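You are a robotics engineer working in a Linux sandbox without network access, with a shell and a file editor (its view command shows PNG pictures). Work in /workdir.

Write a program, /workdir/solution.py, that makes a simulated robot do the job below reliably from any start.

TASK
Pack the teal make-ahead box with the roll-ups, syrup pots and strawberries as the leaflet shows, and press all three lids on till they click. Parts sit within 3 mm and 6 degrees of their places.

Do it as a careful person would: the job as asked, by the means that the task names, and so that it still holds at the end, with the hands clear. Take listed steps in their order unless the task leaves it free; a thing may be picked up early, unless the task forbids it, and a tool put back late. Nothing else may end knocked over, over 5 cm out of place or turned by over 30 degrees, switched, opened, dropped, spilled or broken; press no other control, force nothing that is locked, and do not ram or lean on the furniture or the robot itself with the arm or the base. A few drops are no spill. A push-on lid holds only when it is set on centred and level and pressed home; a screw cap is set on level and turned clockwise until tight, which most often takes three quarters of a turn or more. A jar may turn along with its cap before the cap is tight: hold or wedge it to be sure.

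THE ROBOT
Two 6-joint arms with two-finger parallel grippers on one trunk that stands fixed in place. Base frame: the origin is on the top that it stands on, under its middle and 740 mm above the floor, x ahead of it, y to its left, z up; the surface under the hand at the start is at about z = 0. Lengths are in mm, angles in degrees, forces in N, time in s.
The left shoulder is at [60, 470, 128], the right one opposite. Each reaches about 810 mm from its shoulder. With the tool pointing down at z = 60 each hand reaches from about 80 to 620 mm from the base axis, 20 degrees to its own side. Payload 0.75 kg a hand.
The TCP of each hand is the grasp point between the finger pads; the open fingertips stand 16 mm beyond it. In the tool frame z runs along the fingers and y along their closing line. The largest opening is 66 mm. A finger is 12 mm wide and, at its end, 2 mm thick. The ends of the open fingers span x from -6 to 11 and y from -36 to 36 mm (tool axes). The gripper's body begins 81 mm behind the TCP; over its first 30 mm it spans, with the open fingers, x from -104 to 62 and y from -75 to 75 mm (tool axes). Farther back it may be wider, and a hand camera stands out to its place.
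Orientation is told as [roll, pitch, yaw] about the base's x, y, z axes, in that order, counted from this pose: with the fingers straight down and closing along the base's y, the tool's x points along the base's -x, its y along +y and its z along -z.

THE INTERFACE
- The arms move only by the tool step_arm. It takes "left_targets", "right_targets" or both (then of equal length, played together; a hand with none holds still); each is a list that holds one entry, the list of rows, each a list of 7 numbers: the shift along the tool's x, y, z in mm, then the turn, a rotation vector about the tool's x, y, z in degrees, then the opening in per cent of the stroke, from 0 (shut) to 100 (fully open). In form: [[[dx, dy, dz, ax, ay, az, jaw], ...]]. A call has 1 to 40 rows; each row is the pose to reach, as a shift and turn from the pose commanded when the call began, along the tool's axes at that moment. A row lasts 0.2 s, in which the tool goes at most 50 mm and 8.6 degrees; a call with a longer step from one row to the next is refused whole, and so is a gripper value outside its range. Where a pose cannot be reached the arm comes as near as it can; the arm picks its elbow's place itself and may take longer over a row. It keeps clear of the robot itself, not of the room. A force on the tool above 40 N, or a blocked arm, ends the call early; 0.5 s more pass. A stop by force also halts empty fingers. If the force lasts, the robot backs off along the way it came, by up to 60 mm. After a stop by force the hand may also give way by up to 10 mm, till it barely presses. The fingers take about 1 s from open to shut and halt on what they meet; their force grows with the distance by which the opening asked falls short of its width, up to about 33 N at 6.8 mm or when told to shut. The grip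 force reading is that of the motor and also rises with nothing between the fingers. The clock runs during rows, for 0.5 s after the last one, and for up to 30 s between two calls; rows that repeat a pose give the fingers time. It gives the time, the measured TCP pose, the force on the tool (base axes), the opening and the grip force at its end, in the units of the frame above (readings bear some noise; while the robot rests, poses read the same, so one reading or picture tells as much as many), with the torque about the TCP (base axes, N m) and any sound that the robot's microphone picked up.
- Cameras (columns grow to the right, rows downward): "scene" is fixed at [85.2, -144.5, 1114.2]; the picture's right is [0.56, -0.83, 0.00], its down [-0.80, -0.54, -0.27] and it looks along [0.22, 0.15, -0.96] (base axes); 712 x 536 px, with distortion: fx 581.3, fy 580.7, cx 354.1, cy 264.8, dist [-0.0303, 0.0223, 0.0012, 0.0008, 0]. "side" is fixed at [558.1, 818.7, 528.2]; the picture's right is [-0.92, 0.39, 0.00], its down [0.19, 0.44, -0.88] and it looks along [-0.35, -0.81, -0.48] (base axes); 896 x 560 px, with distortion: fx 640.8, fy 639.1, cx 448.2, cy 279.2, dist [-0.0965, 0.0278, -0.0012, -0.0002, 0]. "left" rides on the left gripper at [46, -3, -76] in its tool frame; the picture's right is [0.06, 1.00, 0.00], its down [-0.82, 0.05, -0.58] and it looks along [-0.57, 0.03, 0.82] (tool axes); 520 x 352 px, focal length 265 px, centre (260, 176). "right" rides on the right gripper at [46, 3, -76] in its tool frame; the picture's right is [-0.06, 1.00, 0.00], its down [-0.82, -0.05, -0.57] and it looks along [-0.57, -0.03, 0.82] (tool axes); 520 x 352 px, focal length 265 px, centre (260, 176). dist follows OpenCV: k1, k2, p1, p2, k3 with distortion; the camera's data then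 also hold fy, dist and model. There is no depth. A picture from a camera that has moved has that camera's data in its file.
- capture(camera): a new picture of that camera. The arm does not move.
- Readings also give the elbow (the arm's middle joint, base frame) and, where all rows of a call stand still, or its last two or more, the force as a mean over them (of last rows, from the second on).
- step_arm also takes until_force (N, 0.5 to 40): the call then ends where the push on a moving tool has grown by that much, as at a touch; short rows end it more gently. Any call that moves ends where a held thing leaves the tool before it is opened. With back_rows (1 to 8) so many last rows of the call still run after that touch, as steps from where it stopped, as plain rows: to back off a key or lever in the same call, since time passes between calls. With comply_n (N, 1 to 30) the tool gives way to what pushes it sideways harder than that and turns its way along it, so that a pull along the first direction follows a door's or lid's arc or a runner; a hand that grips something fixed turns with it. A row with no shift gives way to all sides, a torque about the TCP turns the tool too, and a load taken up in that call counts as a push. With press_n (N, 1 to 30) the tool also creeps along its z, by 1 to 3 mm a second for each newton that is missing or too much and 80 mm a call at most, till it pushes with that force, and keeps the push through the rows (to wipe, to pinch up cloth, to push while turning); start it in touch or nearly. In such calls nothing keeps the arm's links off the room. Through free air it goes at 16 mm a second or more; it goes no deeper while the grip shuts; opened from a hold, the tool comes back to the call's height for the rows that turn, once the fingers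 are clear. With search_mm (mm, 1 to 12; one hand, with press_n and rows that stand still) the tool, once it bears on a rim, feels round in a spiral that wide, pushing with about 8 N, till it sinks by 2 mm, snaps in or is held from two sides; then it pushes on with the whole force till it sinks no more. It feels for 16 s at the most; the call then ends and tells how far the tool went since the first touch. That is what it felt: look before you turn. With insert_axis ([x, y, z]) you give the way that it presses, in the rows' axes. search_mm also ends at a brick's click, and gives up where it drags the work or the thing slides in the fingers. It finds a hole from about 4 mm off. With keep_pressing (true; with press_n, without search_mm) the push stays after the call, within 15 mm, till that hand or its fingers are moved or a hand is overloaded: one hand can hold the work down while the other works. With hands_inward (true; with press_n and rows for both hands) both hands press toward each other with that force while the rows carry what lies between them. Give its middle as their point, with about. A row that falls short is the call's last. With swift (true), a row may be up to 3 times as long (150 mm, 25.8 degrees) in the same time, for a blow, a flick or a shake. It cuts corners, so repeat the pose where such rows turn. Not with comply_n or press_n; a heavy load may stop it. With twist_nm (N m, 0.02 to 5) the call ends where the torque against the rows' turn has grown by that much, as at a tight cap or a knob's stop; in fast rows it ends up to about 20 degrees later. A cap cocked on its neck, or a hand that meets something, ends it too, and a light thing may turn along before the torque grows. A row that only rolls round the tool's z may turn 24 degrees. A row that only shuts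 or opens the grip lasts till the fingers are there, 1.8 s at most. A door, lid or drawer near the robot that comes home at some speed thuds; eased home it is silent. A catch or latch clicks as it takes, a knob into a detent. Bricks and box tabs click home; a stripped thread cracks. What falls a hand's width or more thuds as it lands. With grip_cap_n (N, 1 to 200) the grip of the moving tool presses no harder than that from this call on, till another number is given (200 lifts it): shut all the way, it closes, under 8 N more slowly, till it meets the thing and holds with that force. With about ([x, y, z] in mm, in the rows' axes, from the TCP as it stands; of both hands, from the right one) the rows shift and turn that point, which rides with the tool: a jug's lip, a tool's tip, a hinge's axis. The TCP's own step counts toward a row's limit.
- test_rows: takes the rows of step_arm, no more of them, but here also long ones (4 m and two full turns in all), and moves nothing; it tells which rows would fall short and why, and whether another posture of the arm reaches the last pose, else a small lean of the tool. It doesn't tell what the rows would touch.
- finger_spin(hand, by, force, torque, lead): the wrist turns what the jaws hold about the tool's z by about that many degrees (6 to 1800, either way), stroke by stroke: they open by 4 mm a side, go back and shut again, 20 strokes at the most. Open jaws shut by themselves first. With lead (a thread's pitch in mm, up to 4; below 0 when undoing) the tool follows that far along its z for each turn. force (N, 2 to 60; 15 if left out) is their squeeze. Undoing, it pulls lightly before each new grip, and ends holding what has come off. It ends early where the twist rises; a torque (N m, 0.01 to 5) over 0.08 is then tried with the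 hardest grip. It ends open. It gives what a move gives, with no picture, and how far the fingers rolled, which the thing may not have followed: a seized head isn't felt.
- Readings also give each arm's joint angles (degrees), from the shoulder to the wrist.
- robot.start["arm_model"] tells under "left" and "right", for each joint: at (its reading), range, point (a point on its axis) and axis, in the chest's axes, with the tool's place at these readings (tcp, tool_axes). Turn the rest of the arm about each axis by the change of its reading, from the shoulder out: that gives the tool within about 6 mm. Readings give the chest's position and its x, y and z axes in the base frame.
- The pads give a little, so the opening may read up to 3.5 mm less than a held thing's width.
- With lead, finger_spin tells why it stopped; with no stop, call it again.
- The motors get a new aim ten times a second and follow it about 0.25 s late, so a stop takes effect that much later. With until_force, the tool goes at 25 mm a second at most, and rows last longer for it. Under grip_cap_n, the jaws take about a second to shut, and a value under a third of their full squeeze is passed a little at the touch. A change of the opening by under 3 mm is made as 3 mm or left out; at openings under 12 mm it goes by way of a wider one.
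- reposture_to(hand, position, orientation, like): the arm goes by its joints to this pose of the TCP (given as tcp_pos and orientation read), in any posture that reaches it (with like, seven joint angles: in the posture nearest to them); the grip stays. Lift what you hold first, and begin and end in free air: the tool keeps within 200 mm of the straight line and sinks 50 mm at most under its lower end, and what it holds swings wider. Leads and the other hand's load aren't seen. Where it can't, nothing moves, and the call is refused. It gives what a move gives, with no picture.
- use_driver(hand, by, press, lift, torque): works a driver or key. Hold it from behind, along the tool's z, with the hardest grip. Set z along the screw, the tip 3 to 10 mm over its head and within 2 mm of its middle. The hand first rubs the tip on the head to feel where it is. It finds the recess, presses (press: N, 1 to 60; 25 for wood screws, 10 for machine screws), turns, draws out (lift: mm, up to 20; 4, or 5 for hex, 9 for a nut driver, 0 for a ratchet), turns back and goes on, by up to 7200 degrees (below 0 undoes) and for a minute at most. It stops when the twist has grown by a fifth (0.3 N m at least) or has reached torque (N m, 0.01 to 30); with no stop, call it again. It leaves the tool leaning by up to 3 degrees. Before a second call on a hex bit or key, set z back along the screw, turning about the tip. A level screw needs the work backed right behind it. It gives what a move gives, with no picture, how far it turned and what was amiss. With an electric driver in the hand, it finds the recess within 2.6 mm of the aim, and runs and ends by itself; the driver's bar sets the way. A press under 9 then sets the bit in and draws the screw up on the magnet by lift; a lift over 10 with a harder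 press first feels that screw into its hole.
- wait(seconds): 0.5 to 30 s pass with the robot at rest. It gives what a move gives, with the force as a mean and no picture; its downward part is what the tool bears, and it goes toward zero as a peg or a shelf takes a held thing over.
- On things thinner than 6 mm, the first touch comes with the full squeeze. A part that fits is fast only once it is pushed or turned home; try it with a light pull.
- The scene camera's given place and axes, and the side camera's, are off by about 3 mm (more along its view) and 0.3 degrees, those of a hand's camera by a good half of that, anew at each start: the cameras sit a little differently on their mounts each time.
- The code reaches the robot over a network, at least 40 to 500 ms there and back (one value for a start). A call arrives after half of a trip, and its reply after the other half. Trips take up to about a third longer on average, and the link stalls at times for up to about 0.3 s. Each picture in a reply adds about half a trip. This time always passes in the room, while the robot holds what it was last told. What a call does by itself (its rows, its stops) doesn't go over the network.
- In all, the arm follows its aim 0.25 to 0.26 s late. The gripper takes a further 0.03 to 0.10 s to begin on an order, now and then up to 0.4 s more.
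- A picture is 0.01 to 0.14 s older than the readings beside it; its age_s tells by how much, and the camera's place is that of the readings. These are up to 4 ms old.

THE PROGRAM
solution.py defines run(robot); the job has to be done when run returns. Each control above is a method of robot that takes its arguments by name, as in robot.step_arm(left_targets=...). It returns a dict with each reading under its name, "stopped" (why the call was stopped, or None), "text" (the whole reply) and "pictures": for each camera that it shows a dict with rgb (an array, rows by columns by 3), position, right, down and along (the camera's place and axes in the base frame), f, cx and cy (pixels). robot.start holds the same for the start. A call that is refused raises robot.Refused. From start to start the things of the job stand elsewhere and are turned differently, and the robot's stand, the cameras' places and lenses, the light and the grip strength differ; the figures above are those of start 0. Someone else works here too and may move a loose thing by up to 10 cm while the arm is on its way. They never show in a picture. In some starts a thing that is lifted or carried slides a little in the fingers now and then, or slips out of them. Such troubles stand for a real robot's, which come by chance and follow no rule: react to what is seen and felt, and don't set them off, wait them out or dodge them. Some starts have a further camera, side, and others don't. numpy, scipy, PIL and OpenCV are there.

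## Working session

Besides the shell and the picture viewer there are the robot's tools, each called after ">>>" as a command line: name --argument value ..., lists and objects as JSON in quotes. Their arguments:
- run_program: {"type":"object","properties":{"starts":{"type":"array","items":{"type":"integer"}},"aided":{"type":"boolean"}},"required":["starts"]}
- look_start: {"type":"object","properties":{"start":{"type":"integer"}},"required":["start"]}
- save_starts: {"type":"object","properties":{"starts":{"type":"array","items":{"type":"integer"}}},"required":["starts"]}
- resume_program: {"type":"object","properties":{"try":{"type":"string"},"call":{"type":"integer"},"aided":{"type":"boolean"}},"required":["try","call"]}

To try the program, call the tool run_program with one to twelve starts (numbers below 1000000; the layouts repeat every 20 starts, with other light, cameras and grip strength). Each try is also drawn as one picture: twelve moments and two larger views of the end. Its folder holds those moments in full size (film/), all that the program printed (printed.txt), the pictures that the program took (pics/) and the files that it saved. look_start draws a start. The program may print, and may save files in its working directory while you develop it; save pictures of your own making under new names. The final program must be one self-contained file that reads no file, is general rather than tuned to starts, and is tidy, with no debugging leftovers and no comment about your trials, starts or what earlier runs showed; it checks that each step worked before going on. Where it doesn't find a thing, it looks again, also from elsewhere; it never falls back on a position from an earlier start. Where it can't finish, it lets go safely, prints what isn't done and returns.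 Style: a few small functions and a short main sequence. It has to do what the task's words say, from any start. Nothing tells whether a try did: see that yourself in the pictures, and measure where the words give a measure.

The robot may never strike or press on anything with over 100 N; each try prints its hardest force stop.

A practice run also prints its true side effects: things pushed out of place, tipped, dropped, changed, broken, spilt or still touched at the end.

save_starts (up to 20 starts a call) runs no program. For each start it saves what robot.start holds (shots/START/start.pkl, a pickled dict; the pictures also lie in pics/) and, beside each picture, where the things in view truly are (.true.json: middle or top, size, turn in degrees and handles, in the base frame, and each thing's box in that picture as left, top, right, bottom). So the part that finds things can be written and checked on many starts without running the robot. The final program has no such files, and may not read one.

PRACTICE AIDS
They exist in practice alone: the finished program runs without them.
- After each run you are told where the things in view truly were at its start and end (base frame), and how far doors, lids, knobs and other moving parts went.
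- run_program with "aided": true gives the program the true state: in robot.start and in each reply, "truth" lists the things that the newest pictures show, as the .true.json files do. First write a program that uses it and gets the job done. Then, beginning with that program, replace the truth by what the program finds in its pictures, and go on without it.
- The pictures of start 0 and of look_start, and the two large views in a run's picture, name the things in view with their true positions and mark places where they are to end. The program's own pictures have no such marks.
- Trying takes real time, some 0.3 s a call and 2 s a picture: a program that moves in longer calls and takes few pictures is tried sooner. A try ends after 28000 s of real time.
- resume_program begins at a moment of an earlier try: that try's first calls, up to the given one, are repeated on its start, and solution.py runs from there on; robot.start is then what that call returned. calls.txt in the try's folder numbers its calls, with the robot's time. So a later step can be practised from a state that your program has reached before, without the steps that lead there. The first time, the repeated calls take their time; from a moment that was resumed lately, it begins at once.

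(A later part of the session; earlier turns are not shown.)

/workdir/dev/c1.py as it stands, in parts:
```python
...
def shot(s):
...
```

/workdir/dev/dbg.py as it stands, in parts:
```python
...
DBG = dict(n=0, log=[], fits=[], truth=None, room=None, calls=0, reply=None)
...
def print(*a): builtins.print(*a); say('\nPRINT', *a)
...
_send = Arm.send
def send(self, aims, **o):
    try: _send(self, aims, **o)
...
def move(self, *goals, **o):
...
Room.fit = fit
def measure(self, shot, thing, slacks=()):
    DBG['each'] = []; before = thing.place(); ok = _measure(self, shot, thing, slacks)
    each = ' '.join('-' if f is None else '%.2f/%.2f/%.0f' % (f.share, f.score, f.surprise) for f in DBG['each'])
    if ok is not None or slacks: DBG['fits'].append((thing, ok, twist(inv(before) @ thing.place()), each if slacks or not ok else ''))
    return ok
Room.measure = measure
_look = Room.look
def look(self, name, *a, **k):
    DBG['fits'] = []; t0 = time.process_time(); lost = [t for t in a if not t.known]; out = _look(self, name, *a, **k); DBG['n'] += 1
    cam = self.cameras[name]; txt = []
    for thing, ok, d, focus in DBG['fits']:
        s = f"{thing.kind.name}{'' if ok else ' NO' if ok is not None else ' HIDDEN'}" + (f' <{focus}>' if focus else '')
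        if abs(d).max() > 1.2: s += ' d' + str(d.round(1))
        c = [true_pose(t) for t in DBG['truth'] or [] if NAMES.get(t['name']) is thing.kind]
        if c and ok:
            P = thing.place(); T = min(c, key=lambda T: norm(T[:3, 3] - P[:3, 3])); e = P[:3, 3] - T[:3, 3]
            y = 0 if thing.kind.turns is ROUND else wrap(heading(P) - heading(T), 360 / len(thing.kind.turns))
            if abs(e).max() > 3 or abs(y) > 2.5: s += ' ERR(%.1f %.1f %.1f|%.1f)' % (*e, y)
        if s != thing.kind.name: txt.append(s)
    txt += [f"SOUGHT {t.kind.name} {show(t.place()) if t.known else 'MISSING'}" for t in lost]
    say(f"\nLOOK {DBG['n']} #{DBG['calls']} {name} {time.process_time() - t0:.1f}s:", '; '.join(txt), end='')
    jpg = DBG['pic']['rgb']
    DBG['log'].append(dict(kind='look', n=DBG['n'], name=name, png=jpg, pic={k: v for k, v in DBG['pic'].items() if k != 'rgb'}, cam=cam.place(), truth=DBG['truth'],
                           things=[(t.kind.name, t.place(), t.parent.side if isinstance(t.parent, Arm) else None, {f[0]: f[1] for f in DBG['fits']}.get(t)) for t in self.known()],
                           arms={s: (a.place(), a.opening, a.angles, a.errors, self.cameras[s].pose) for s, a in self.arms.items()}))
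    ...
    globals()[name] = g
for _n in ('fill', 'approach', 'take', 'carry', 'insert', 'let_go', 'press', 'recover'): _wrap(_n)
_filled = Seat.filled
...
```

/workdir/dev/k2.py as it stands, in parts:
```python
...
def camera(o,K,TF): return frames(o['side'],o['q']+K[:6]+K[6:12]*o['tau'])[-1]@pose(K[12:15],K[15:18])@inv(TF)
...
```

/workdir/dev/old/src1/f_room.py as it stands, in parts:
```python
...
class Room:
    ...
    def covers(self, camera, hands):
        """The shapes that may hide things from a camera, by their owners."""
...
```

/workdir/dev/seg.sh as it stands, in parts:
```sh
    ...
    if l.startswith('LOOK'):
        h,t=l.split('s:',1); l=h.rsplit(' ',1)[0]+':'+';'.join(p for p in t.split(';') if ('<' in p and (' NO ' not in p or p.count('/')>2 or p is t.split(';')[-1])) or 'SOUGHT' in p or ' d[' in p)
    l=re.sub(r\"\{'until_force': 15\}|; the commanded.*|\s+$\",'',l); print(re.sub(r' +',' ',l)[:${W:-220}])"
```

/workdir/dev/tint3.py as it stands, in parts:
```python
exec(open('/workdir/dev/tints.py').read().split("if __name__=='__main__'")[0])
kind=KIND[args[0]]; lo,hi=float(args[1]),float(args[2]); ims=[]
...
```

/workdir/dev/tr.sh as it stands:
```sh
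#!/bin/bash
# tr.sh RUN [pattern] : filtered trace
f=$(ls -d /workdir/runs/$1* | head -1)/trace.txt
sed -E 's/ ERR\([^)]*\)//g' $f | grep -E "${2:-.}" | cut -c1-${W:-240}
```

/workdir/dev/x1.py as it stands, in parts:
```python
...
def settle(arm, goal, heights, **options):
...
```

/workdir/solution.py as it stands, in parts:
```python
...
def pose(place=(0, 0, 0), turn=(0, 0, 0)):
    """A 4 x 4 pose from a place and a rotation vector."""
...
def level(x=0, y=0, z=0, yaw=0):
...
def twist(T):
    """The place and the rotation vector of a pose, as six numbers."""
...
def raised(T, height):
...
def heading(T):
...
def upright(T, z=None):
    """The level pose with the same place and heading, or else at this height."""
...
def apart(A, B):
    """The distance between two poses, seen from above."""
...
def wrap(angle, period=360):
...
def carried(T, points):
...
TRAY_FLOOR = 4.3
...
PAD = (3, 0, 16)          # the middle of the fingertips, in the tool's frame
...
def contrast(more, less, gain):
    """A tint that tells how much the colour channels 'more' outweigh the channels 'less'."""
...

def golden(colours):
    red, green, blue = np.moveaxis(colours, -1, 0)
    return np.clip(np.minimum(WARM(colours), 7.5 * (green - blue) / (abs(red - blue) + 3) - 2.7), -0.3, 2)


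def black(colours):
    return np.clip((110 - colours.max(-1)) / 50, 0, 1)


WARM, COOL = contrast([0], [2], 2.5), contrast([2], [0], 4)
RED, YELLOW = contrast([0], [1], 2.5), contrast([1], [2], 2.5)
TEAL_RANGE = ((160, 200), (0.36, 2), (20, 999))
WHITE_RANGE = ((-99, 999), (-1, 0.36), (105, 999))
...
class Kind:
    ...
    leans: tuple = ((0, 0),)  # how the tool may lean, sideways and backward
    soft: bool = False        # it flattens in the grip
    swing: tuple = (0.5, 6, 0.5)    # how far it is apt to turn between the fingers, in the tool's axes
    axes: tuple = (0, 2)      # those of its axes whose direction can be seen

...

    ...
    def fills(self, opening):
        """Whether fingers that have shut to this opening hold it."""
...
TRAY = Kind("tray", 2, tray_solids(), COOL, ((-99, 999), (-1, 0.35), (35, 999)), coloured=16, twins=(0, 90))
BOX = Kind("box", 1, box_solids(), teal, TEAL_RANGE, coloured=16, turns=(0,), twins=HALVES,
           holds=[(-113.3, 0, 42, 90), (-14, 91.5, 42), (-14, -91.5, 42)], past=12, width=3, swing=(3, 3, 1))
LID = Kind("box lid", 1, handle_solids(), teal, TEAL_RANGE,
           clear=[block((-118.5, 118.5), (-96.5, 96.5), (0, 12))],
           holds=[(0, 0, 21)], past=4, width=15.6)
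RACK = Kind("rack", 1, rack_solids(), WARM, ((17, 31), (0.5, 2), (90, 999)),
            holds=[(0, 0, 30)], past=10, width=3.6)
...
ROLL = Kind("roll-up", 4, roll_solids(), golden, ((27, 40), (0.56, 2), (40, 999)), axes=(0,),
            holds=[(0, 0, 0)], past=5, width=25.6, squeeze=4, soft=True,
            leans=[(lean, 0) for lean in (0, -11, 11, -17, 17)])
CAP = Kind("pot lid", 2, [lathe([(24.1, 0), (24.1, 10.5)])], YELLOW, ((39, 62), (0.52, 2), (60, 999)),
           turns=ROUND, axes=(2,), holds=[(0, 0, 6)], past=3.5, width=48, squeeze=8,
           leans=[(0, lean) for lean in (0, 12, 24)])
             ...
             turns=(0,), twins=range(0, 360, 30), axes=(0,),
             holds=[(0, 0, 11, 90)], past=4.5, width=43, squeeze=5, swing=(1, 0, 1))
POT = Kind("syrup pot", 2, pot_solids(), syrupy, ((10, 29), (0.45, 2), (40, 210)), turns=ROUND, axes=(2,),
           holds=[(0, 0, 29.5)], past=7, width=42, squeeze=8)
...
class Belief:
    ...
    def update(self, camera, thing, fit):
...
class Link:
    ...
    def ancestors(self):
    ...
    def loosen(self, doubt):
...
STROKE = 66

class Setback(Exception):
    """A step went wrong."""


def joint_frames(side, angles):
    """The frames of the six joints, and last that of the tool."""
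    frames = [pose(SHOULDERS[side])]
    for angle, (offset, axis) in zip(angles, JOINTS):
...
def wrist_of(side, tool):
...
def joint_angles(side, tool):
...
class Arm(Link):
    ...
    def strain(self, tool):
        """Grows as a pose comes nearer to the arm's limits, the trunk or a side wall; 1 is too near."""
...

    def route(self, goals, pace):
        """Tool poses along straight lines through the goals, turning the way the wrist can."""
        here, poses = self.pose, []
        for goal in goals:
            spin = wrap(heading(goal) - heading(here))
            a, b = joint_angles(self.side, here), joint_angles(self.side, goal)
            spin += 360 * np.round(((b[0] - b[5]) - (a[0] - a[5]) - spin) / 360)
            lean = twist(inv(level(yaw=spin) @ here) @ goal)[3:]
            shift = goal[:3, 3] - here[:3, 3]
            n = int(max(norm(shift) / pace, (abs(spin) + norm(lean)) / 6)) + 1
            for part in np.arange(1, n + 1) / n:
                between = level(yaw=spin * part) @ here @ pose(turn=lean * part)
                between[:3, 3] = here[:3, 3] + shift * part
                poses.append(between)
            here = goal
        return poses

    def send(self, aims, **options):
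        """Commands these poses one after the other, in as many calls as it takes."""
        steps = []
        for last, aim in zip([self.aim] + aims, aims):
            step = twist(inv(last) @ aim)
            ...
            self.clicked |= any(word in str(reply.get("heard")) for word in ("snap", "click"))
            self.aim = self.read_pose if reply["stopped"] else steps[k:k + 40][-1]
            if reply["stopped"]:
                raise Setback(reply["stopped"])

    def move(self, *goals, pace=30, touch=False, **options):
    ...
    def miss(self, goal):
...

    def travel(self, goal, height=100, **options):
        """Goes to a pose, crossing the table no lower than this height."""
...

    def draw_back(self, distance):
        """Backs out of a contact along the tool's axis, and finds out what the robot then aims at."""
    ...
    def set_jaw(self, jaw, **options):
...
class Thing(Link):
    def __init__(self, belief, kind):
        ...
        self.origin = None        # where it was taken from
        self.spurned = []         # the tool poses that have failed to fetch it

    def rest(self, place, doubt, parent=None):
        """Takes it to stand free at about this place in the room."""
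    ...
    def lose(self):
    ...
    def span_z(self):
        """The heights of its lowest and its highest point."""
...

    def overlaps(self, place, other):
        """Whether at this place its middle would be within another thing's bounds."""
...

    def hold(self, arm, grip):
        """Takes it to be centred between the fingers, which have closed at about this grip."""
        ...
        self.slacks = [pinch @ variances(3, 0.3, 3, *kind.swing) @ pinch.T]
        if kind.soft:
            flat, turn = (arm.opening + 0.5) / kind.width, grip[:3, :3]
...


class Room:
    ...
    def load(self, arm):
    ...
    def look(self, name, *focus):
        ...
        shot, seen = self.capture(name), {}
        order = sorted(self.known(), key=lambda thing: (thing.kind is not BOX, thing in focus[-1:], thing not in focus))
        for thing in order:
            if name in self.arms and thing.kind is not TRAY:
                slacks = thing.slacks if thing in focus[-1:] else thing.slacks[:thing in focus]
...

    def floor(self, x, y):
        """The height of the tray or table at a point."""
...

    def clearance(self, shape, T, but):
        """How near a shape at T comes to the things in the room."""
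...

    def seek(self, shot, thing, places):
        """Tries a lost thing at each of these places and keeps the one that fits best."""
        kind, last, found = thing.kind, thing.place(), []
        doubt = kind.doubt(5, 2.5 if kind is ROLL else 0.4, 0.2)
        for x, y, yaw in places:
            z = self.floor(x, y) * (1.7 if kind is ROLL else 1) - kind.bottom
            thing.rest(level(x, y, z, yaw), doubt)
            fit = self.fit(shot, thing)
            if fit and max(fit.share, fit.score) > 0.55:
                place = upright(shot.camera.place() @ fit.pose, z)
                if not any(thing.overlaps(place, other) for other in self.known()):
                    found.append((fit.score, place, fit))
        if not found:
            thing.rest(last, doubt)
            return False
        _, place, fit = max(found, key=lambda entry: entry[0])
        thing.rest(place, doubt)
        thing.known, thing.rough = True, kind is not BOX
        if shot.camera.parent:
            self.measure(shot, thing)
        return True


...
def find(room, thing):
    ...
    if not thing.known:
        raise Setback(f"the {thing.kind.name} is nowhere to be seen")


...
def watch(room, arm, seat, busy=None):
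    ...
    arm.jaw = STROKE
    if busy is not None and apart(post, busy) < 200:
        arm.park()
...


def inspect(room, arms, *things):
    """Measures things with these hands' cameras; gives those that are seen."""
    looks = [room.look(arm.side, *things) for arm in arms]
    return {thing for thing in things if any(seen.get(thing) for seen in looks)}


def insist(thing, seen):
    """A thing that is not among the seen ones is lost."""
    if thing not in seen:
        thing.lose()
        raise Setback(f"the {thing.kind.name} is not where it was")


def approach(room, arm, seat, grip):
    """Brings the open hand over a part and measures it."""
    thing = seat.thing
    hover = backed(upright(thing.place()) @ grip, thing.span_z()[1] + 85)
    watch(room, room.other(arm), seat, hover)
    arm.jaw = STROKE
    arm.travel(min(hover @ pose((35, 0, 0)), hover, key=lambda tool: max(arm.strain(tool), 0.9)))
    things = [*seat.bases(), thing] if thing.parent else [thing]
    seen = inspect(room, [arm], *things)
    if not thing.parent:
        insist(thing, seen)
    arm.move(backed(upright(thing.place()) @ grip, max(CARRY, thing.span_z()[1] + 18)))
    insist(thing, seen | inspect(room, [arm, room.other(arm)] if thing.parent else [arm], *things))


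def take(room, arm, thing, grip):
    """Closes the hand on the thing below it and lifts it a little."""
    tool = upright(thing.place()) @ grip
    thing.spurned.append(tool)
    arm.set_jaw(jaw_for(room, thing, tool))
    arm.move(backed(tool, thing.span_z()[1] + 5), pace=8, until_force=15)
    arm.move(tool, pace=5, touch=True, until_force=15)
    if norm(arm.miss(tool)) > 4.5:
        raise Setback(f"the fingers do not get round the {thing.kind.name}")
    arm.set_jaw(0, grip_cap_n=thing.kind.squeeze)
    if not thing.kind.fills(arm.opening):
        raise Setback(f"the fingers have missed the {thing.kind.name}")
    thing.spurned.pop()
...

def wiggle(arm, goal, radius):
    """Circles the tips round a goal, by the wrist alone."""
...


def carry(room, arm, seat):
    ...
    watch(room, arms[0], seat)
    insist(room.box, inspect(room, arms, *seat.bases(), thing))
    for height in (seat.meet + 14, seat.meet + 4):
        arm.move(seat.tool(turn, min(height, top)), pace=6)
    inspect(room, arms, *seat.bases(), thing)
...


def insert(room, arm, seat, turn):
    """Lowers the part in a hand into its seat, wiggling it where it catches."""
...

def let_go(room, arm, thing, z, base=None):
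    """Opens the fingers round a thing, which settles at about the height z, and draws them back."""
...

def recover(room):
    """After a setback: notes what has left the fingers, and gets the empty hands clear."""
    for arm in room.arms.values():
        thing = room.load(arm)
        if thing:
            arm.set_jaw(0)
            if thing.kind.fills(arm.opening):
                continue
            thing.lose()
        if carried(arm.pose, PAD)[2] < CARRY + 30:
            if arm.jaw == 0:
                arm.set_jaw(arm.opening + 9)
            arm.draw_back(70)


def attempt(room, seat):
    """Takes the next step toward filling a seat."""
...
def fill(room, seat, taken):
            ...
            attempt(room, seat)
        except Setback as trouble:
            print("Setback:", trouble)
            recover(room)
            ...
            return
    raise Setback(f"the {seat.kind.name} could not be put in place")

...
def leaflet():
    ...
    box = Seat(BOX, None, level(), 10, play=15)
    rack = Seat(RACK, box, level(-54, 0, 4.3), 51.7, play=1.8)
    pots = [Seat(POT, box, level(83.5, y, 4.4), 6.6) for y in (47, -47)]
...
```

View /workdir/w/s.png

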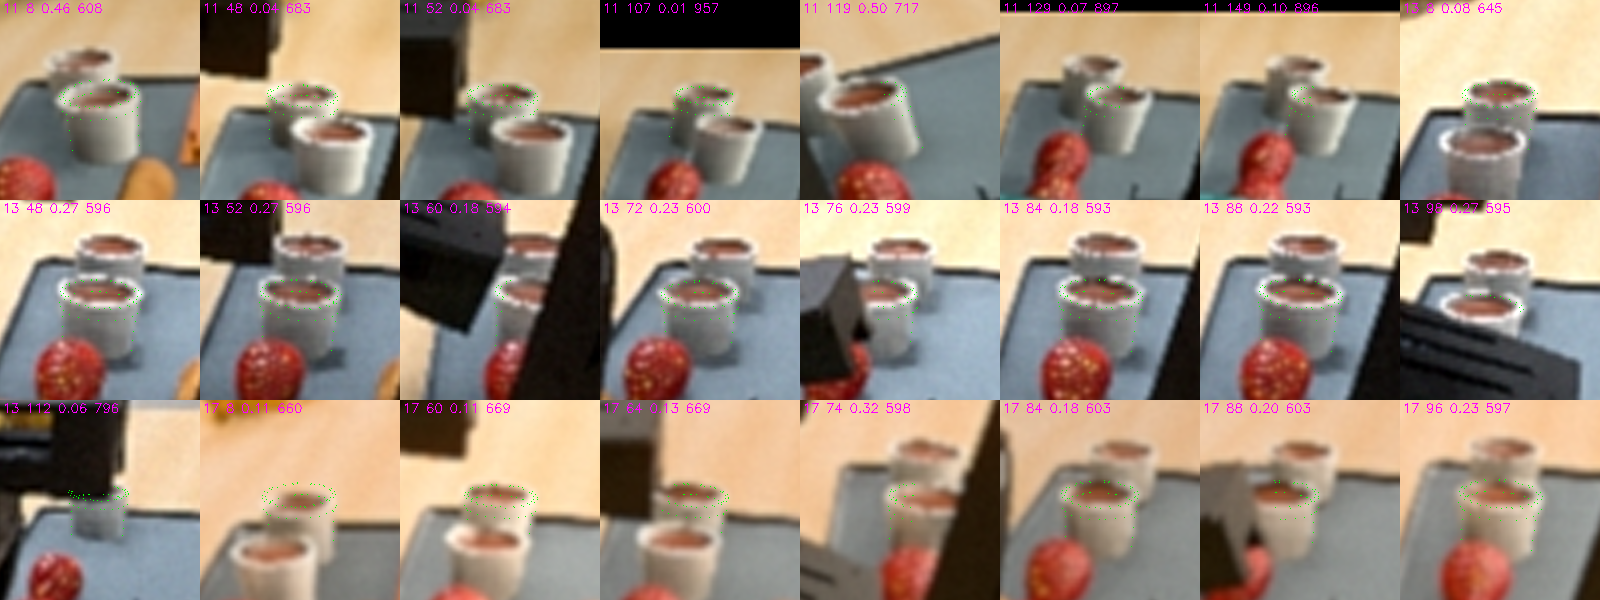

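```bash
cd /workdir && cp -r dev/src dev/old/src_019 && cat > w/e1.py <<'E'
import sys; sys.path.insert(0,'/workdir/dev'); from ed import *
# --- tints
cut('c_','def golden(colours):','def black','''def golden(colours):
    red, green, blue = np.moveaxis(colours, -1, 0)
    hue = (green - blue) / (abs(red - blue) + 3) + 0.3 * blue / (red + 5)
    return np.clip(np.minimum(WARM(colours), 7.5 * (hue - 0.45)), -0.3, 2)


def yellow(colours):
    red, green, blue = np.moveaxis(colours, -1, 0)
    return np.clip(4 * np.minimum(2 * green - red - blue, red - blue) / (green + 20), -0.1, 2.5)


''')
sub('c_','''WARM, COOL = contrast([0], [2], 2.5), contrast([2], [0], 4)
RED, YELLOW = contrast([0], [1], 2.5), contrast([1], [2], 2.5)
''','''WARM, COOL, RED = contrast([0], [2], 2.5), contrast([2], [0], 4), contrast([0], [1], 2.5)
''')
sub('c_','(24.1, 10.5)])], YELLOW,','(24.1, 10.5)])], yellow,')
sub('c_','''    soft: bool = False        # it flattens in the grip
''','''    give: float = 0           # how much a soft thing flattens in the grip
''')
sub('c_','squeeze=4, soft=True,','squeeze=4, give=4,')
sub('c_','width=43, squeeze=5,','width=43, squeeze=5, give=2,')
sub('f_','if kind.soft:','if kind is ROLL:')
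# --- routes swing round the shoulder
cut('e_','    def route(self','    def send','''    def route(self, goals, pace):
        """Tool poses through the goals, with the wrist swinging round the shoulder and rolling the way it can."""
        here, poses = self.pose, []
        for goal in goals:
            spin = wrap(heading(goal) - heading(here))
            a, b = joint_angles(self.side, here), joint_angles(self.side, goal)
            spin += 360 * np.round(((b[0] - b[5]) - (a[0] - a[5]) - spin) / 360)
            lean = twist(inv(level(yaw=spin) @ here) @ goal)[3:]
            shift = goal[:3, 3] - here[:3, 3]
            first, last = (complex(*wrist_of(self.side, T)[:2]) for T in (here, goal))
            n = int(max(norm(shift) / pace, (abs(spin) + norm(lean)) / 6)) + 1
            for part in np.arange(1, n + 1) / n:
                between = level(yaw=spin * part) @ here @ pose(turn=lean * part)
                between[2, 3] = here[2, 3] + shift[2] * part
                wrist = first * (last / first) ** part
                between[:2, 3] += (wrist.real, wrist.imag) - wrist_of(self.side, between)[:2]
                poses.append(between)
            here = goal
        return poses

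''')
sub('e_','''            self.aim = self.read_pose if reply["stopped"] else steps[k:k + 40][-1]
            if reply["stopped"]:
''','''            self.aim = self.read_pose if reply["stopped"] else steps[k:k + 40][-1]
            if reply["stopped"]:
                self.lag_doubt[:, 0, 0] += 1
''')
sub('e_','''    def travel(self''','''    def settle(self, goal):
        """Creeps through free air to within a millimetre of a pose."""
        for _ in range(3):
            if norm(self.miss(goal)) > 1:
                self.move(goal, pace=3)

    def travel(self''')
sub('e_','''class Setback(Exception):
    """A step went wrong."""
''','''class Setback(Exception):
    """A step went wrong and may be tried again."""


class Stuck(Exception):
    """The job cannot go on."""
''')
# --- measuring
cut('f_','    def measure(self','    def look(self','''    def measure(self, shot, thing, slacks=()):
        """True if a thing is seen, False if it is plainly missing, else None.

        It is taken to have moved within the first slack if that fits clearly better,
        and within a later one only if nothing else fits.
        """
        best, taken = self.fit(shot, thing), 0
        if best is None:
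            return None
        seen = best.share > 0.5 and best.surprise < 20
        for slack in slacks:
            fit = self.fit(shot, thing, slack)
            if fit and fit.share > 0.62 and fit.score > max(0.5, best.score + (0.08 if seen else -0.03)):
                best, taken, seen = fit, slack, True
            if seen:
                break
        if not seen:
            return False if best.share < 0.35 else None
        thing.loosen(taken + thing.rough * thing.kind.doubt(30, 0, 0))
        thing.rough = False
        self.belief.update(shot.camera, thing, best)
        return True

''')
sub('f_','''        order = sorted(self.known(), key=lambda thing: (thing.kind is not BOX, thing in focus[-1:], thing not in focus))
        for thing in order:
''','''        for thing in sorted(self.known(), key=lambda t: (t is not self.box, t in focus[-1:], t not in focus)):
''')
cut('f_','    def floor(self','    def clearance','''    def standing(self, kind, x, y, yaw):
        """The pose of a thing that stands here on the table, a tray or the box."""
        floor = 0
        for other in self.known():
            if other.kind is TRAY and other.covers(level(x, y)):
                floor = TRAY_FLOOR
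        if self.box.known and self.box.covers(level(x, y)):
            floor = 49 if kind is LID else 4
        return level(x, y, floor * (1.7 if kind is ROLL else 1) - kind.bottom, yaw)

''')
cut('f_','    def seek(self',None,'''    def seek(self, shot, thing, places):
        """Tries a lost thing at these places and where it was bound, and keeps the place that fits best."""
        kind, last, found = thing.kind, thing.place(), []
        doubt = kind.doubt(5, 2.5 if kind is ROLL else 0.4, 0.2)
        for guess in [self.standing(kind, *place) for place in places] + thing.bound:
            thing.rest(guess, doubt)
            fit = self.fit(shot, thing)
            if fit and max(fit.share, fit.score) > 0.55:
                place = upright(shot.camera.place() @ fit.pose, guess[2, 3])
                if not any(thing.overlaps(place, other) for other in self.known()):
                    found.append((fit.score, place))
        if not found:
            thing.rest(last, doubt)
            return False
        place = max(found, key=lambda entry: entry[0])[1]
        thing.rest(place, doubt, self.box if self.box.known and self.box.covers(place) else None)
        thing.known, thing.rough = True, kind is not BOX
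        if shot.camera.parent:
            self.measure(shot, thing)
        return True
''')
cut('f_','    def overlaps(self','    def hold(self','''    def covers(self, place):
        """Whether a place lies within its bounds, seen from above."""
        return (abs((inv(self.place()) @ place)[:2, 3]) < self.kind.body.bounds[-1, :2]).all()

    def overlaps(self, place, other):
        """Whether at this place its middle would be within the bounds of a thing that cannot bear it."""
        bearers = [TRAY] + [BOX, RACK] * (self.origin is not None) + [POT] * (self.kind is CAP)
        if self in other.ancestors() or other.kind in bearers and other.kind is not self.kind:
            return False
        middle, bounds = carried(inv(other.place()) @ place, self.shape.bounds.mean(0)), other.kind.body.bounds
        return (abs(middle - bounds.mean(0)) < np.ptp(bounds, axis=0) / 2 + 5).all()

''')
sub('f_','''        self.spurned = [] ''','''        self.bound = []           # where it was being taken to
        self.spurned = [] ''')
# --- the job
sub('g_','''        raise Setback(f"the {thing.kind.name} is nowhere''','''        raise Stuck(f"the {thing.kind.name} is nowhere''')
sub('g_','''    raise Setback(f"the {seat.kind.name} could not''','''    raise Stuck(f"the {seat.kind.name} could not''')
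sub('g_','''    except Setback as trouble:
        print("Stopped:"''','''    except (Setback, Stuck) as trouble:
        print("Stopped:"''')
sub('g_','apart(post, busy) < 200','apart(post, busy) < 150')
cut('g_','def inspect(room','def wiggle','''def inspect(room, arms, *things):
    """Measures things with these hands' cameras; gives for each thing what each camera makes of it."""
    looks = [room.look(arm.side, *things) for arm in arms]
    return {thing: [seen.get(thing) for seen in looks] for thing in things}


def insist(thing, verdicts, lenient=False):
    """A thing that no camera has seen is lost; if lenient, only where one has plainly missed it."""
    if not any(verdicts) and (False in verdicts or not lenient):
        thing.lose()
        raise Setback(f"the {thing.kind.name} is not where it was")


def approach(room, arm, seat, grip):
    """Brings the open hand over a part and measures it, from high and from low."""
    thing = seat.thing
    hover = backed(upright(thing.place()) @ grip, thing.span_z()[1] + 85)
    watch(room, room.other(arm), seat, hover)
    arm.jaw = STROKE
    arm.travel(min(hover @ pose((35, 0, 0)), hover, key=lambda tool: max(arm.strain(tool), 0.9)))
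    things = [*seat.bases(), thing] if thing.parent else [thing]
    verdicts = inspect(room, [arm], *things)[thing]
    if not thing.parent:
        insist(thing, verdicts)
    arm.move(backed(upright(thing.place()) @ grip, max(CARRY, thing.span_z()[1] + 18)))
    if thing.parent:
        insist(thing, verdicts + inspect(room, [arm, room.other(arm)], *things)[thing], lenient=True)
    else:
        insist(thing, inspect(room, [arm], thing)[thing])


def take(room, arm, thing, grip):
    """Closes the hand on the thing below it and lifts it a little."""
    kind, tool = thing.kind, upright(thing.place()) @ grip
    thing.spurned.append(tool)
    arm.set_jaw(jaw_for(room, thing, tool))
    arm.move(backed(tool, thing.span_z()[1] + 5), pace=8, until_force=15)
    insist(thing, inspect(room, [arm], thing)[thing], lenient=True)
    tool = upright(thing.place()) @ grip
    arm.move(tool, pace=5, touch=True, until_force=15)
    if norm(arm.miss(tool)) > 4.5:
        raise Setback(f"the fingers do not get round the {kind.name}")
    if kind.give:
        arm.set_jaw(kind.width - kind.give, grip_cap_n=kind.squeeze)
    arm.set_jaw(0, grip_cap_n=kind.squeeze)
    if not kind.fills(arm.opening):
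        raise Setback(f"the fingers have missed the {kind.name}")
    thing.spurned.pop()
    thing.origin = upright(thing.place())
    thing.hold(arm, grip)
    arm.move(raised(arm.pose, 25), pace=6, touch=True)
    room.look(arm.side, thing)


''')
sub('g_','''    insist(room.box, inspect(room, arms, *seat.bases(), thing))
    for height in (seat.meet + 14, seat.meet + 4):
''','''    insist(room.box, inspect(room, arms, *seat.bases(), thing)[room.box])
    thing.bound = [seat.place() @ level(yaw=turn)]
    for height in (seat.meet + 14, seat.meet + 4):
''')
sub('g_','''    inspect(room, arms, *seat.bases(), thing)
    return turn
''','''    insist(room.box, inspect(room, arms, *seat.bases(), thing)[room.box], lenient=True)
    if not thing.kind.fills(arm.opening):
        raise Setback(f"the {thing.kind.name} has left the fingers")
    return turn
''')
cut('g_','def insert(room','def let_go','''def lower(room, arm, seat, turn, height):
    """Takes the part in a hand down to a height over its seat, wiggling it if it catches."""
    for radius in (0, 1, 1.8, 2.6, 3.4):
        if radius:
            wiggle(arm, seat.tool(turn, height), radius)
        else:
            arm.move(seat.tool(turn, height), pace=3, touch=True)
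        if radius or height > seat.meet - 6.5:
            seat.jostle()
            inspect(room, [room.other(arm), arm], *seat.bases(), seat.thing)
        if seat.offset()[1] < max(height, 1.5) + 3:
            return
    raise Setback(f"the {seat.kind.name} does not go in")


def insert(room, arm, seat, turn):
    """Lowers the part in a hand into its seat, in steps too short to push hard."""
    arm.move(seat.tool(turn, seat.meet + 2), pace=3, touch=True)
    for height in [*np.arange(seat.meet - 5.5, seat.drop + 1, -7), seat.drop]:
        lower(room, arm, seat, turn, height)
    if seat.drop > 0:
        arm.settle(seat.tool(turn, seat.drop))


''')
cut('g_','def recover(room','def attempt','''def recover(room):
    """After a setback: notes what has left the fingers, and draws low hands back."""
    for arm in room.arms.values():
        thing = room.load(arm)
        if thing:
            arm.set_jaw(0)
            if not thing.kind.fills(arm.opening):
                thing.lose()
        if carried(arm.pose, PAD)[2] < CARRY + 30:
            if arm.jaw < arm.opening + 1 and not room.load(arm):
                arm.set_jaw(arm.opening + 9)
            arm.draw_back(70)


''')
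sub('g_','51.7, play=1.8)','51.7, drop=1.5, play=1.8)')
sub('dbg.py',"for _n in ('fill',","for _n in ('find', 'fill',") if 0 else None
E
python3 w/e1.py && cat dev/src/*.py dev/dbg.py > solution.py && python3 -c "import solution" && grep -n "ok is not None" dev/dbg.py
```

```text
50:    if ok is not None or slacks: DBG['fits'].append((thing, ok, twist(inv(before) @ thing.place()), each if slacks or not ok else ''))
58:        s = f"{thing.kind.name}{'' if ok else ' NO' if ok is not None else ' HIDDEN'}" + (f' <{focus}>' if focus else '')
```

```bash
cd /workdir && cat > w/e2.py <<'E'
import sys; sys.path.insert(0,'/workdir/dev'); from ed import *
sub('g_','if arm.jaw < arm.opening + 1 and not room.load(arm):','if arm.jaw == 0 and not room.load(arm):')
sub('dbg.py',"    if ok is not None or slacks: DBG","    if ok is not None or slacks or DBG['each'][0]: DBG")
sub('dbg.py',"' NO' if ok is not None else ' HIDDEN'","' NO' if ok is not None else ' ??'")
E
python3 w/e2.py; cat > dev/mk.sh <<'E'
#!/bin/bash
cd /workdir; cat dev/src/*.py dev/dbg.py > solution.py && cd w && python3 -c "import sys; sys.path.insert(0,'..'); import solution" && awk 'length>120{print FILENAME": "FNR}' ../dev/src/*.py
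E
chmod +x dev/mk.sh; dev/mk.sh; sed -i "s/' NO ' not in p or/(' NO ' not in p and ' ?? ' not in p) or/" dev/seg.sh
```

```text
../dev/src/g_job.py: 366
```

>>> run_program --starts '[2,11,13,17]' --aided true

```text
start 2: the program ran to its end; ended at 1332 s after 696 calls; force stops 0; side effects: bb roll1 broken; bb roll3 broken; picture: runs/020_start2/film.png
truly, at the start (base frame, mm): make-ahead box middle [314.0, 85.0, 28.0], turned -93.0 degrees; long divider middle [283.0, -160.0, 27.0], turned -90.0 degrees; short divider middle [243.0, -125.0, 27.0], turned -90.0 degrees; roll-up rack middle [400.0, 489.0, 24.0], turned -90.0 degrees; french toast roll-up middle [474.0, 334.0, 22.0], turned -90.0 degrees; french toast roll-up middle [418.0, 334.0, 22.0], turned -90.0 degrees; french toast roll-up middle [362.0, 334.0, 22.0], turned -90.0 degrees; french toast roll-up middle [306.0, 334.0, 22.0], turned -90.0 degrees; syrup pot middle [250.0, 519.0, 21.0], turned -90.0 degrees; garnish strawberry middle [244.0, 369.0, 21.0], turned -90.0 degrees; syrup pot middle [266.0, 442.0, 21.0], turned -26.0 degrees; garnish strawberry middle [244.0, 294.0, 21.0], turned -90.0 degrees; syrup pot lid middle [104.0, -283.0, 5.0], turned -76.0 degrees; syrup pot lid middle [255.0, -325.0, 9.0], turned -90.0 degrees; make-ahead box lid middle [411.0, -180.0, 18.0], turned 89.0 degrees; box lid tray middle [365.0, -215.0, 8.0], turned -90.0 degrees
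truly, at the end (base frame, mm): make-ahead box middle [191.0, 72.0, 28.0], turned -89.0 degrees; long divider middle [192.0, 65.0, 27.0], turned 1.0 degrees; short divider middle [192.0, 13.0, 27.0], turned -90.0 degrees; roll-up rack middle [191.0, 127.0, 24.0], turned -89.0 degrees; french toast roll-up middle [218.0, 128.0, 21.0], turned -90.0 degrees; french toast roll-up middle [165.0, 125.0, 20.0], turned -90.0 degrees; french toast roll-up middle [256.0, 128.0, 21.0], turned -89.0 degrees; french toast roll-up middle [128.0, 126.0, 21.0], turned -89.0 degrees; syrup pot middle [145.0, -11.0, 21.0], turned -172.0 degrees; garnish strawberry middle [144.0, 35.0, 20.0], turned -15.0 degrees; syrup pot middle [239.0, -11.0, 21.0], turned -80.0 degrees; garnish strawberry middle [237.0, 36.0, 15.0], turned -13.0 degrees; syrup pot lid middle [240.0, -11.0, 36.0], turned -46.0 degrees; syrup pot lid middle [145.0, -10.0, 36.0], turned -50.0 degrees; make-ahead box lid middle [191.0, 72.0, 62.0], turned 91.0 degrees; roll-up tray middle [356.0, 404.0, 9.0], turned -90.0 degrees
Setback: the box is not where it was
Setback: stopped in row 2 (left hand): the held thing left the tool; the commanded pose is now the measured one
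Setback: the roll-up is not where it was
Setback: stopped in row 2 (left hand): the held thing left the tool; the commanded pose is now the measured one
Setback: stopped in row 2 (left hand): the held thing left the tool; the commanded pose is now the measured one
Setback: stopped in row 2 (left hand): the held thing left the tool; the commanded pose is now the measured one
Setback: stopped in row 4 (left hand): the held thing left the tool; the commanded pose is now the measured one
Setback: the fingers do not get round the strawberry
Setback: stopped in row 2 (left hand): the held thing left the tool; the commanded pose is now the measured one
Setback: the strawberry is not where it was
The box is packed and its three lids have clicked.

start 11: the program ran to its end; ended at 460 s after 338 calls; force stops 0; side effects: bb roll0 broken; picture: runs/020_start11/film.png
truly, at the start (base frame, mm): make-ahead box middle [372.0, -2.0, 28.0], turned -97.0 degrees; long divider middle [283.0, -260.0, 27.0], turned -90.0 degrees; short divider middle [243.0, -225.0, 27.0], turned -90.0 degrees; roll-up rack middle [405.0, 398.0, 24.0], turned -89.0 degrees; french toast roll-up middle [481.0, 245.0, 22.0], turned -89.0 degrees; french toast roll-up middle [425.0, 244.0, 22.0], turned -89.0 degrees; french toast roll-up middle [369.0, 243.0, 22.0], turned -89.0 degrees; french toast roll-up middle [313.0, 242.0, 22.0], turned -89.0 degrees; syrup pot middle [254.0, 426.0, 21.0], turned -89.0 degrees; garnish strawberry middle [250.0, 275.0, 21.0], turned -89.0 degrees; syrup pot middle [275.0, 364.0, 21.0], turned -61.0 degrees; garnish strawberry middle [251.0, 201.0, 21.0], turned -89.0 degrees; syrup pot lid middle [59.0, -339.0, 5.0], turned 138.0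 degrees; syrup pot lid middle [266.0, -430.0, 9.0], turned -121.0 degrees; make-ahead box lid middle [415.0, -315.0, 18.0], turned -90.0 degrees; roll-up tray middle [361.0, 313.0, 9.0], turned -89.0 degrees
truly, at the end (base frame, mm): make-ahead box middle [194.0, 6.0, 28.0], turned -90.0 degrees; long divider middle [193.0, -2.0, 27.0], turned 0.0 degrees; short divider middle [194.0, -54.0, 27.0], turned -91.0 degrees; roll-up rack middle [193.0, 62.0, 24.0], turned -90.0 degrees; french toast roll-up middle [479.0, 245.0, 22.0], turned -89.0 degrees; french toast roll-up middle [167.0, 65.0, 21.0], turned -89.0 degrees; french toast roll-up middle [256.0, 63.0, 21.0], turned -90.0 degrees; french toast roll-up middle [128.0, 63.0, 21.0], turned -90.0 degrees; syrup pot middle [254.0, 426.0, 21.0], turned -89.0 degrees; garnish strawberry middle [250.0, 275.0, 21.0], turned -89.0 degrees; syrup pot middle [275.0, 364.0, 21.0], turned -61.0 degrees; garnish strawberry middle [251.0, 201.0, 21.0], turned -89.0 degrees; syrup pot lid middle [59.0, -339.0, 5.0], turned 138.0 degrees; syrup pot lid middle [266.0, -430.0, 9.0], turned -121.0 degrees; make-ahead box lid middle [415.0, -315.0, 18.0], turned -90.0 degrees; box lid tray middle [365.0, -315.0, 8.0], turned -90.0 degrees
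Setback: the box is not where it was
Setback: stopped in row 2 (left hand): the held thing left the tool; the commanded pose is now the measured one
Stopped: stopped in row 1 (left hand): the held thing left the tool; the commanded pose is now the measured one
Not done: roll-up, syrup pot, syrup pot, pot lid, pot lid, strawberry, strawberry, box lid

start 13: the program ran to its end; ended at 907 s after 613 calls; force stops 0; side effects: bb roll0 broken; bb roll2 broken; picture: runs/020_start13/film.png
truly, at the start (base frame, mm): make-ahead box middle [271.0, -3.0, 28.0], turned 164.0 degrees; long divider middle [283.0, -260.0, 27.0], turned -90.0 degrees; short divider middle [243.0, -225.0, 27.0], turned -90.0 degrees; roll-up rack middle [410.0, 380.0, 24.0], turned -90.0 degrees; french toast roll-up middle [484.0, 225.0, 22.0], turned -90.0 degrees; french toast roll-up middle [428.0, 225.0, 22.0], turned -90.0 degrees; french toast roll-up middle [372.0, 225.0, 22.0], turned -90.0 degrees; french toast roll-up middle [316.0, 225.0, 22.0], turned -90.0 degrees; syrup pot middle [260.0, 410.0, 21.0], turned -90.0 degrees; garnish strawberry middle [253.0, 260.0, 21.0], turned -90.0 degrees; syrup pot middle [260.0, 335.0, 21.0], turned -90.0 degrees; garnish strawberry middle [253.0, 185.0, 21.0], turned -90.0 degrees; syrup pot lid middle [99.0, -278.0, 5.0], turned -92.0 degrees; syrup pot lid middle [267.0, -443.0, 9.0], turned -103.0 degrees; make-ahead box lid middle [415.0, -315.0, 18.0], turned -90.0 degrees; roll-up tray middle [365.0, 295.0, 9.0], turned -90.0 degrees
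truly, at the end (base frame, mm): make-ahead box middle [198.0, 9.0, 28.0], turned -90.0 degrees; long divider middle [198.0, 1.0, 27.0], turned 0.0 degrees; short divider middle [198.0, -52.0, 27.0], turned -90.0 degrees; roll-up rack middle [199.0, 61.0, 24.0], turned -90.0 degrees; french toast roll-up middle [226.0, 58.0, 21.0], turned -91.0 degrees; french toast roll-up middle [173.0, 61.0, 21.0], turned 90.0 degrees; french toast roll-up middle [263.0, 61.0, 20.0], turned -90.0 degrees; french toast roll-up middle [135.0, 61.0, 21.0], turned -91.0 degrees; syrup pot middle [151.0, -74.0, 21.0], turned -149.0 degrees; garnish strawberry middle [248.0, 280.0, 21.0], turned -108.0 degrees; syrup pot middle [245.0, -74.0, 21.0], turned -31.0 degrees; garnish strawberry middle [261.0, 255.0, 23.0], turned 99.0 degrees; syrup pot lid middle [245.0, -74.0, 36.0], turned -63.0 degrees; syrup pot lid middle [151.0, -74.0, 36.0], turned -75.0 degrees; make-ahead box lid middle [415.0, -315.0, 18.0], turned -90.0 degrees; box lid tray middle [365.0, -315.0, 8.0], turned -90.0 degrees
Setback: stopped in row 2 (left hand): the held thing left the tool; the commanded pose is now the measured one
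Setback: the roll-up is not where it was
Setback: stopped in row 6 (left hand): the force on the tool changed by as much as was asked; the commanded pose now lies on the row's line, as far along as the tool got
Setback: stopped in row 2 (left hand): the held thing left the tool; the commanded pose is now the measured one
Setback: stopped in row 2 (left hand): the held thing left the tool; the commanded pose is now the measured one
Setback: stopped in row 2 (left hand): the held thing left the tool; the commanded pose is now the measured one
Setback: the strawberry is not where it was
Setback: stopped in row 6 (left hand): the force on the tool changed by as much as was asked; the commanded pose now lies on the row's line, as far along as the tool got
Setback: the fingers have missed the strawberry
Setback: the fingers have missed the strawberry
Setback: the fingers have missed the strawberry
Setback: the fingers have missed the strawberry
Setback: the fingers have missed the strawberry
Setback: the fingers have missed the strawberry
Setback: the strawberry is not where it was
Stopped: the strawberry could not be put in place
Not done: strawberry, strawberry, box lid

start 17: the program ran to its end; ended at 1033 s after 608 calls; force stops 0; side effects: bb roll0 broken; bb roll1 broken; bb roll2 broken; bb roll3 broken; picture: runs/020_start17/film.png
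truly, at the start (base frame, mm): make-ahead box middle [348.0, -4.0, 28.0], turned -1.0 degrees; long divider middle [205.0, -293.0, 23.0], turned 92.0 degrees; short divider middle [243.0, -225.0, 27.0], turned -90.0 degrees; roll-up rack middle [410.0, 380.0, 24.0], turned -90.0 degrees; french toast roll-up middle [484.0, 225.0, 22.0], turned -90.0 degrees; french toast roll-up middle [428.0, 225.0, 22.0], turned -90.0 degrees; french toast roll-up middle [372.0, 225.0, 22.0], turned -90.0 degrees; french toast roll-up middle [316.0, 225.0, 22.0], turned -90.0 degrees; syrup pot middle [260.0, 410.0, 21.0], turned -90.0 degrees; garnish strawberry middle [253.0, 260.0, 21.0], turned -90.0 degrees; syrup pot middle [260.0, 335.0, 21.0], turned -90.0 degrees; garnish strawberry middle [253.0, 185.0, 21.0], turned -90.0 degrees; syrup pot lid middle [100.0, -339.0, 5.0], turned -159.0 degrees; syrup pot lid middle [255.0, -425.0, 9.0], turned -90.0 degrees; make-ahead box lid middle [415.0, -315.0, 18.0], turned -90.0 degrees; roll-up tray middle [365.0, 295.0, 9.0], turned -90.0 degrees
truly, at the end (base frame, mm): make-ahead box middle [194.0, 5.0, 28.0], turned -90.0 degrees; long divider middle [195.0, -3.0, 27.0], turned -180.0 degrees; short divider middle [195.0, -56.0, 27.0], turned -90.0 degrees; roll-up rack middle [192.0, 59.0, 24.0], turned -90.0 degrees; french toast roll-up middle [219.0, 60.0, 20.0], turned 90.0 degrees; french toast roll-up middle [165.0, 61.0, 20.0], turned -89.0 degrees; french toast roll-up middle [258.0, 58.0, 21.0], turned -90.0 degrees; french toast roll-up middle [130.0, 62.0, 20.0], turned -90.0 degrees; syrup pot middle [148.0, -77.0, 21.0], turned -149.0 degrees; garnish strawberry middle [253.0, 261.0, 21.0], turned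 -91.0 degrees; syrup pot middle [241.0, -79.0, 21.0], turned -30.0 degrees; garnish strawberry middle [258.0, 225.0, 23.0], turned 84.0 degrees; syrup pot lid middle [242.0, -78.0, 36.0], turned -113.0 degrees; syrup pot lid middle [148.0, -77.0, 35.0], turned -30.0 degrees; make-ahead box lid middle [416.0, -315.0, 18.0], turned -90.0 degrees; box lid tray middle [366.0, -315.0, 8.0], turned -90.0 degrees
Setback: stopped in row 2 (left hand): the held thing left the tool; the commanded pose is now the measured one
Setback: the fingers have missed the roll-up
Setback: stopped in row 2 (left hand): the held thing left the tool; the commanded pose is now the measured one
Setback: the roll-up is not where it was
Setback: stopped in row 2 (left hand): the held thing left the tool; the commanded pose is now the measured one
Setback: stopped in row 2 (left hand): the held thing left the tool; the commanded pose is now the measured one
Setback: the fingers have missed the roll-up
Setback: the roll-up is not where it was
Setback: the fingers have missed the roll-up
Setback: stopped in row 2 (left hand): the held thing left the tool; the commanded pose is now the measured one
Setback: the strawberry is not where it was
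Setback: the strawberry is not where it was
Setback: the strawberry is not where it was
Setback: the strawberry is not where it was
Setback: the strawberry is not where it was
Setback: the strawberry is not where it was
Setback: the strawberry is not where it was
Setback: the strawberry is not where it was
Setback: the strawberry is not where it was
Stopped: the strawberry could not be put in place
Not done: strawberry, strawberry, box lid
```

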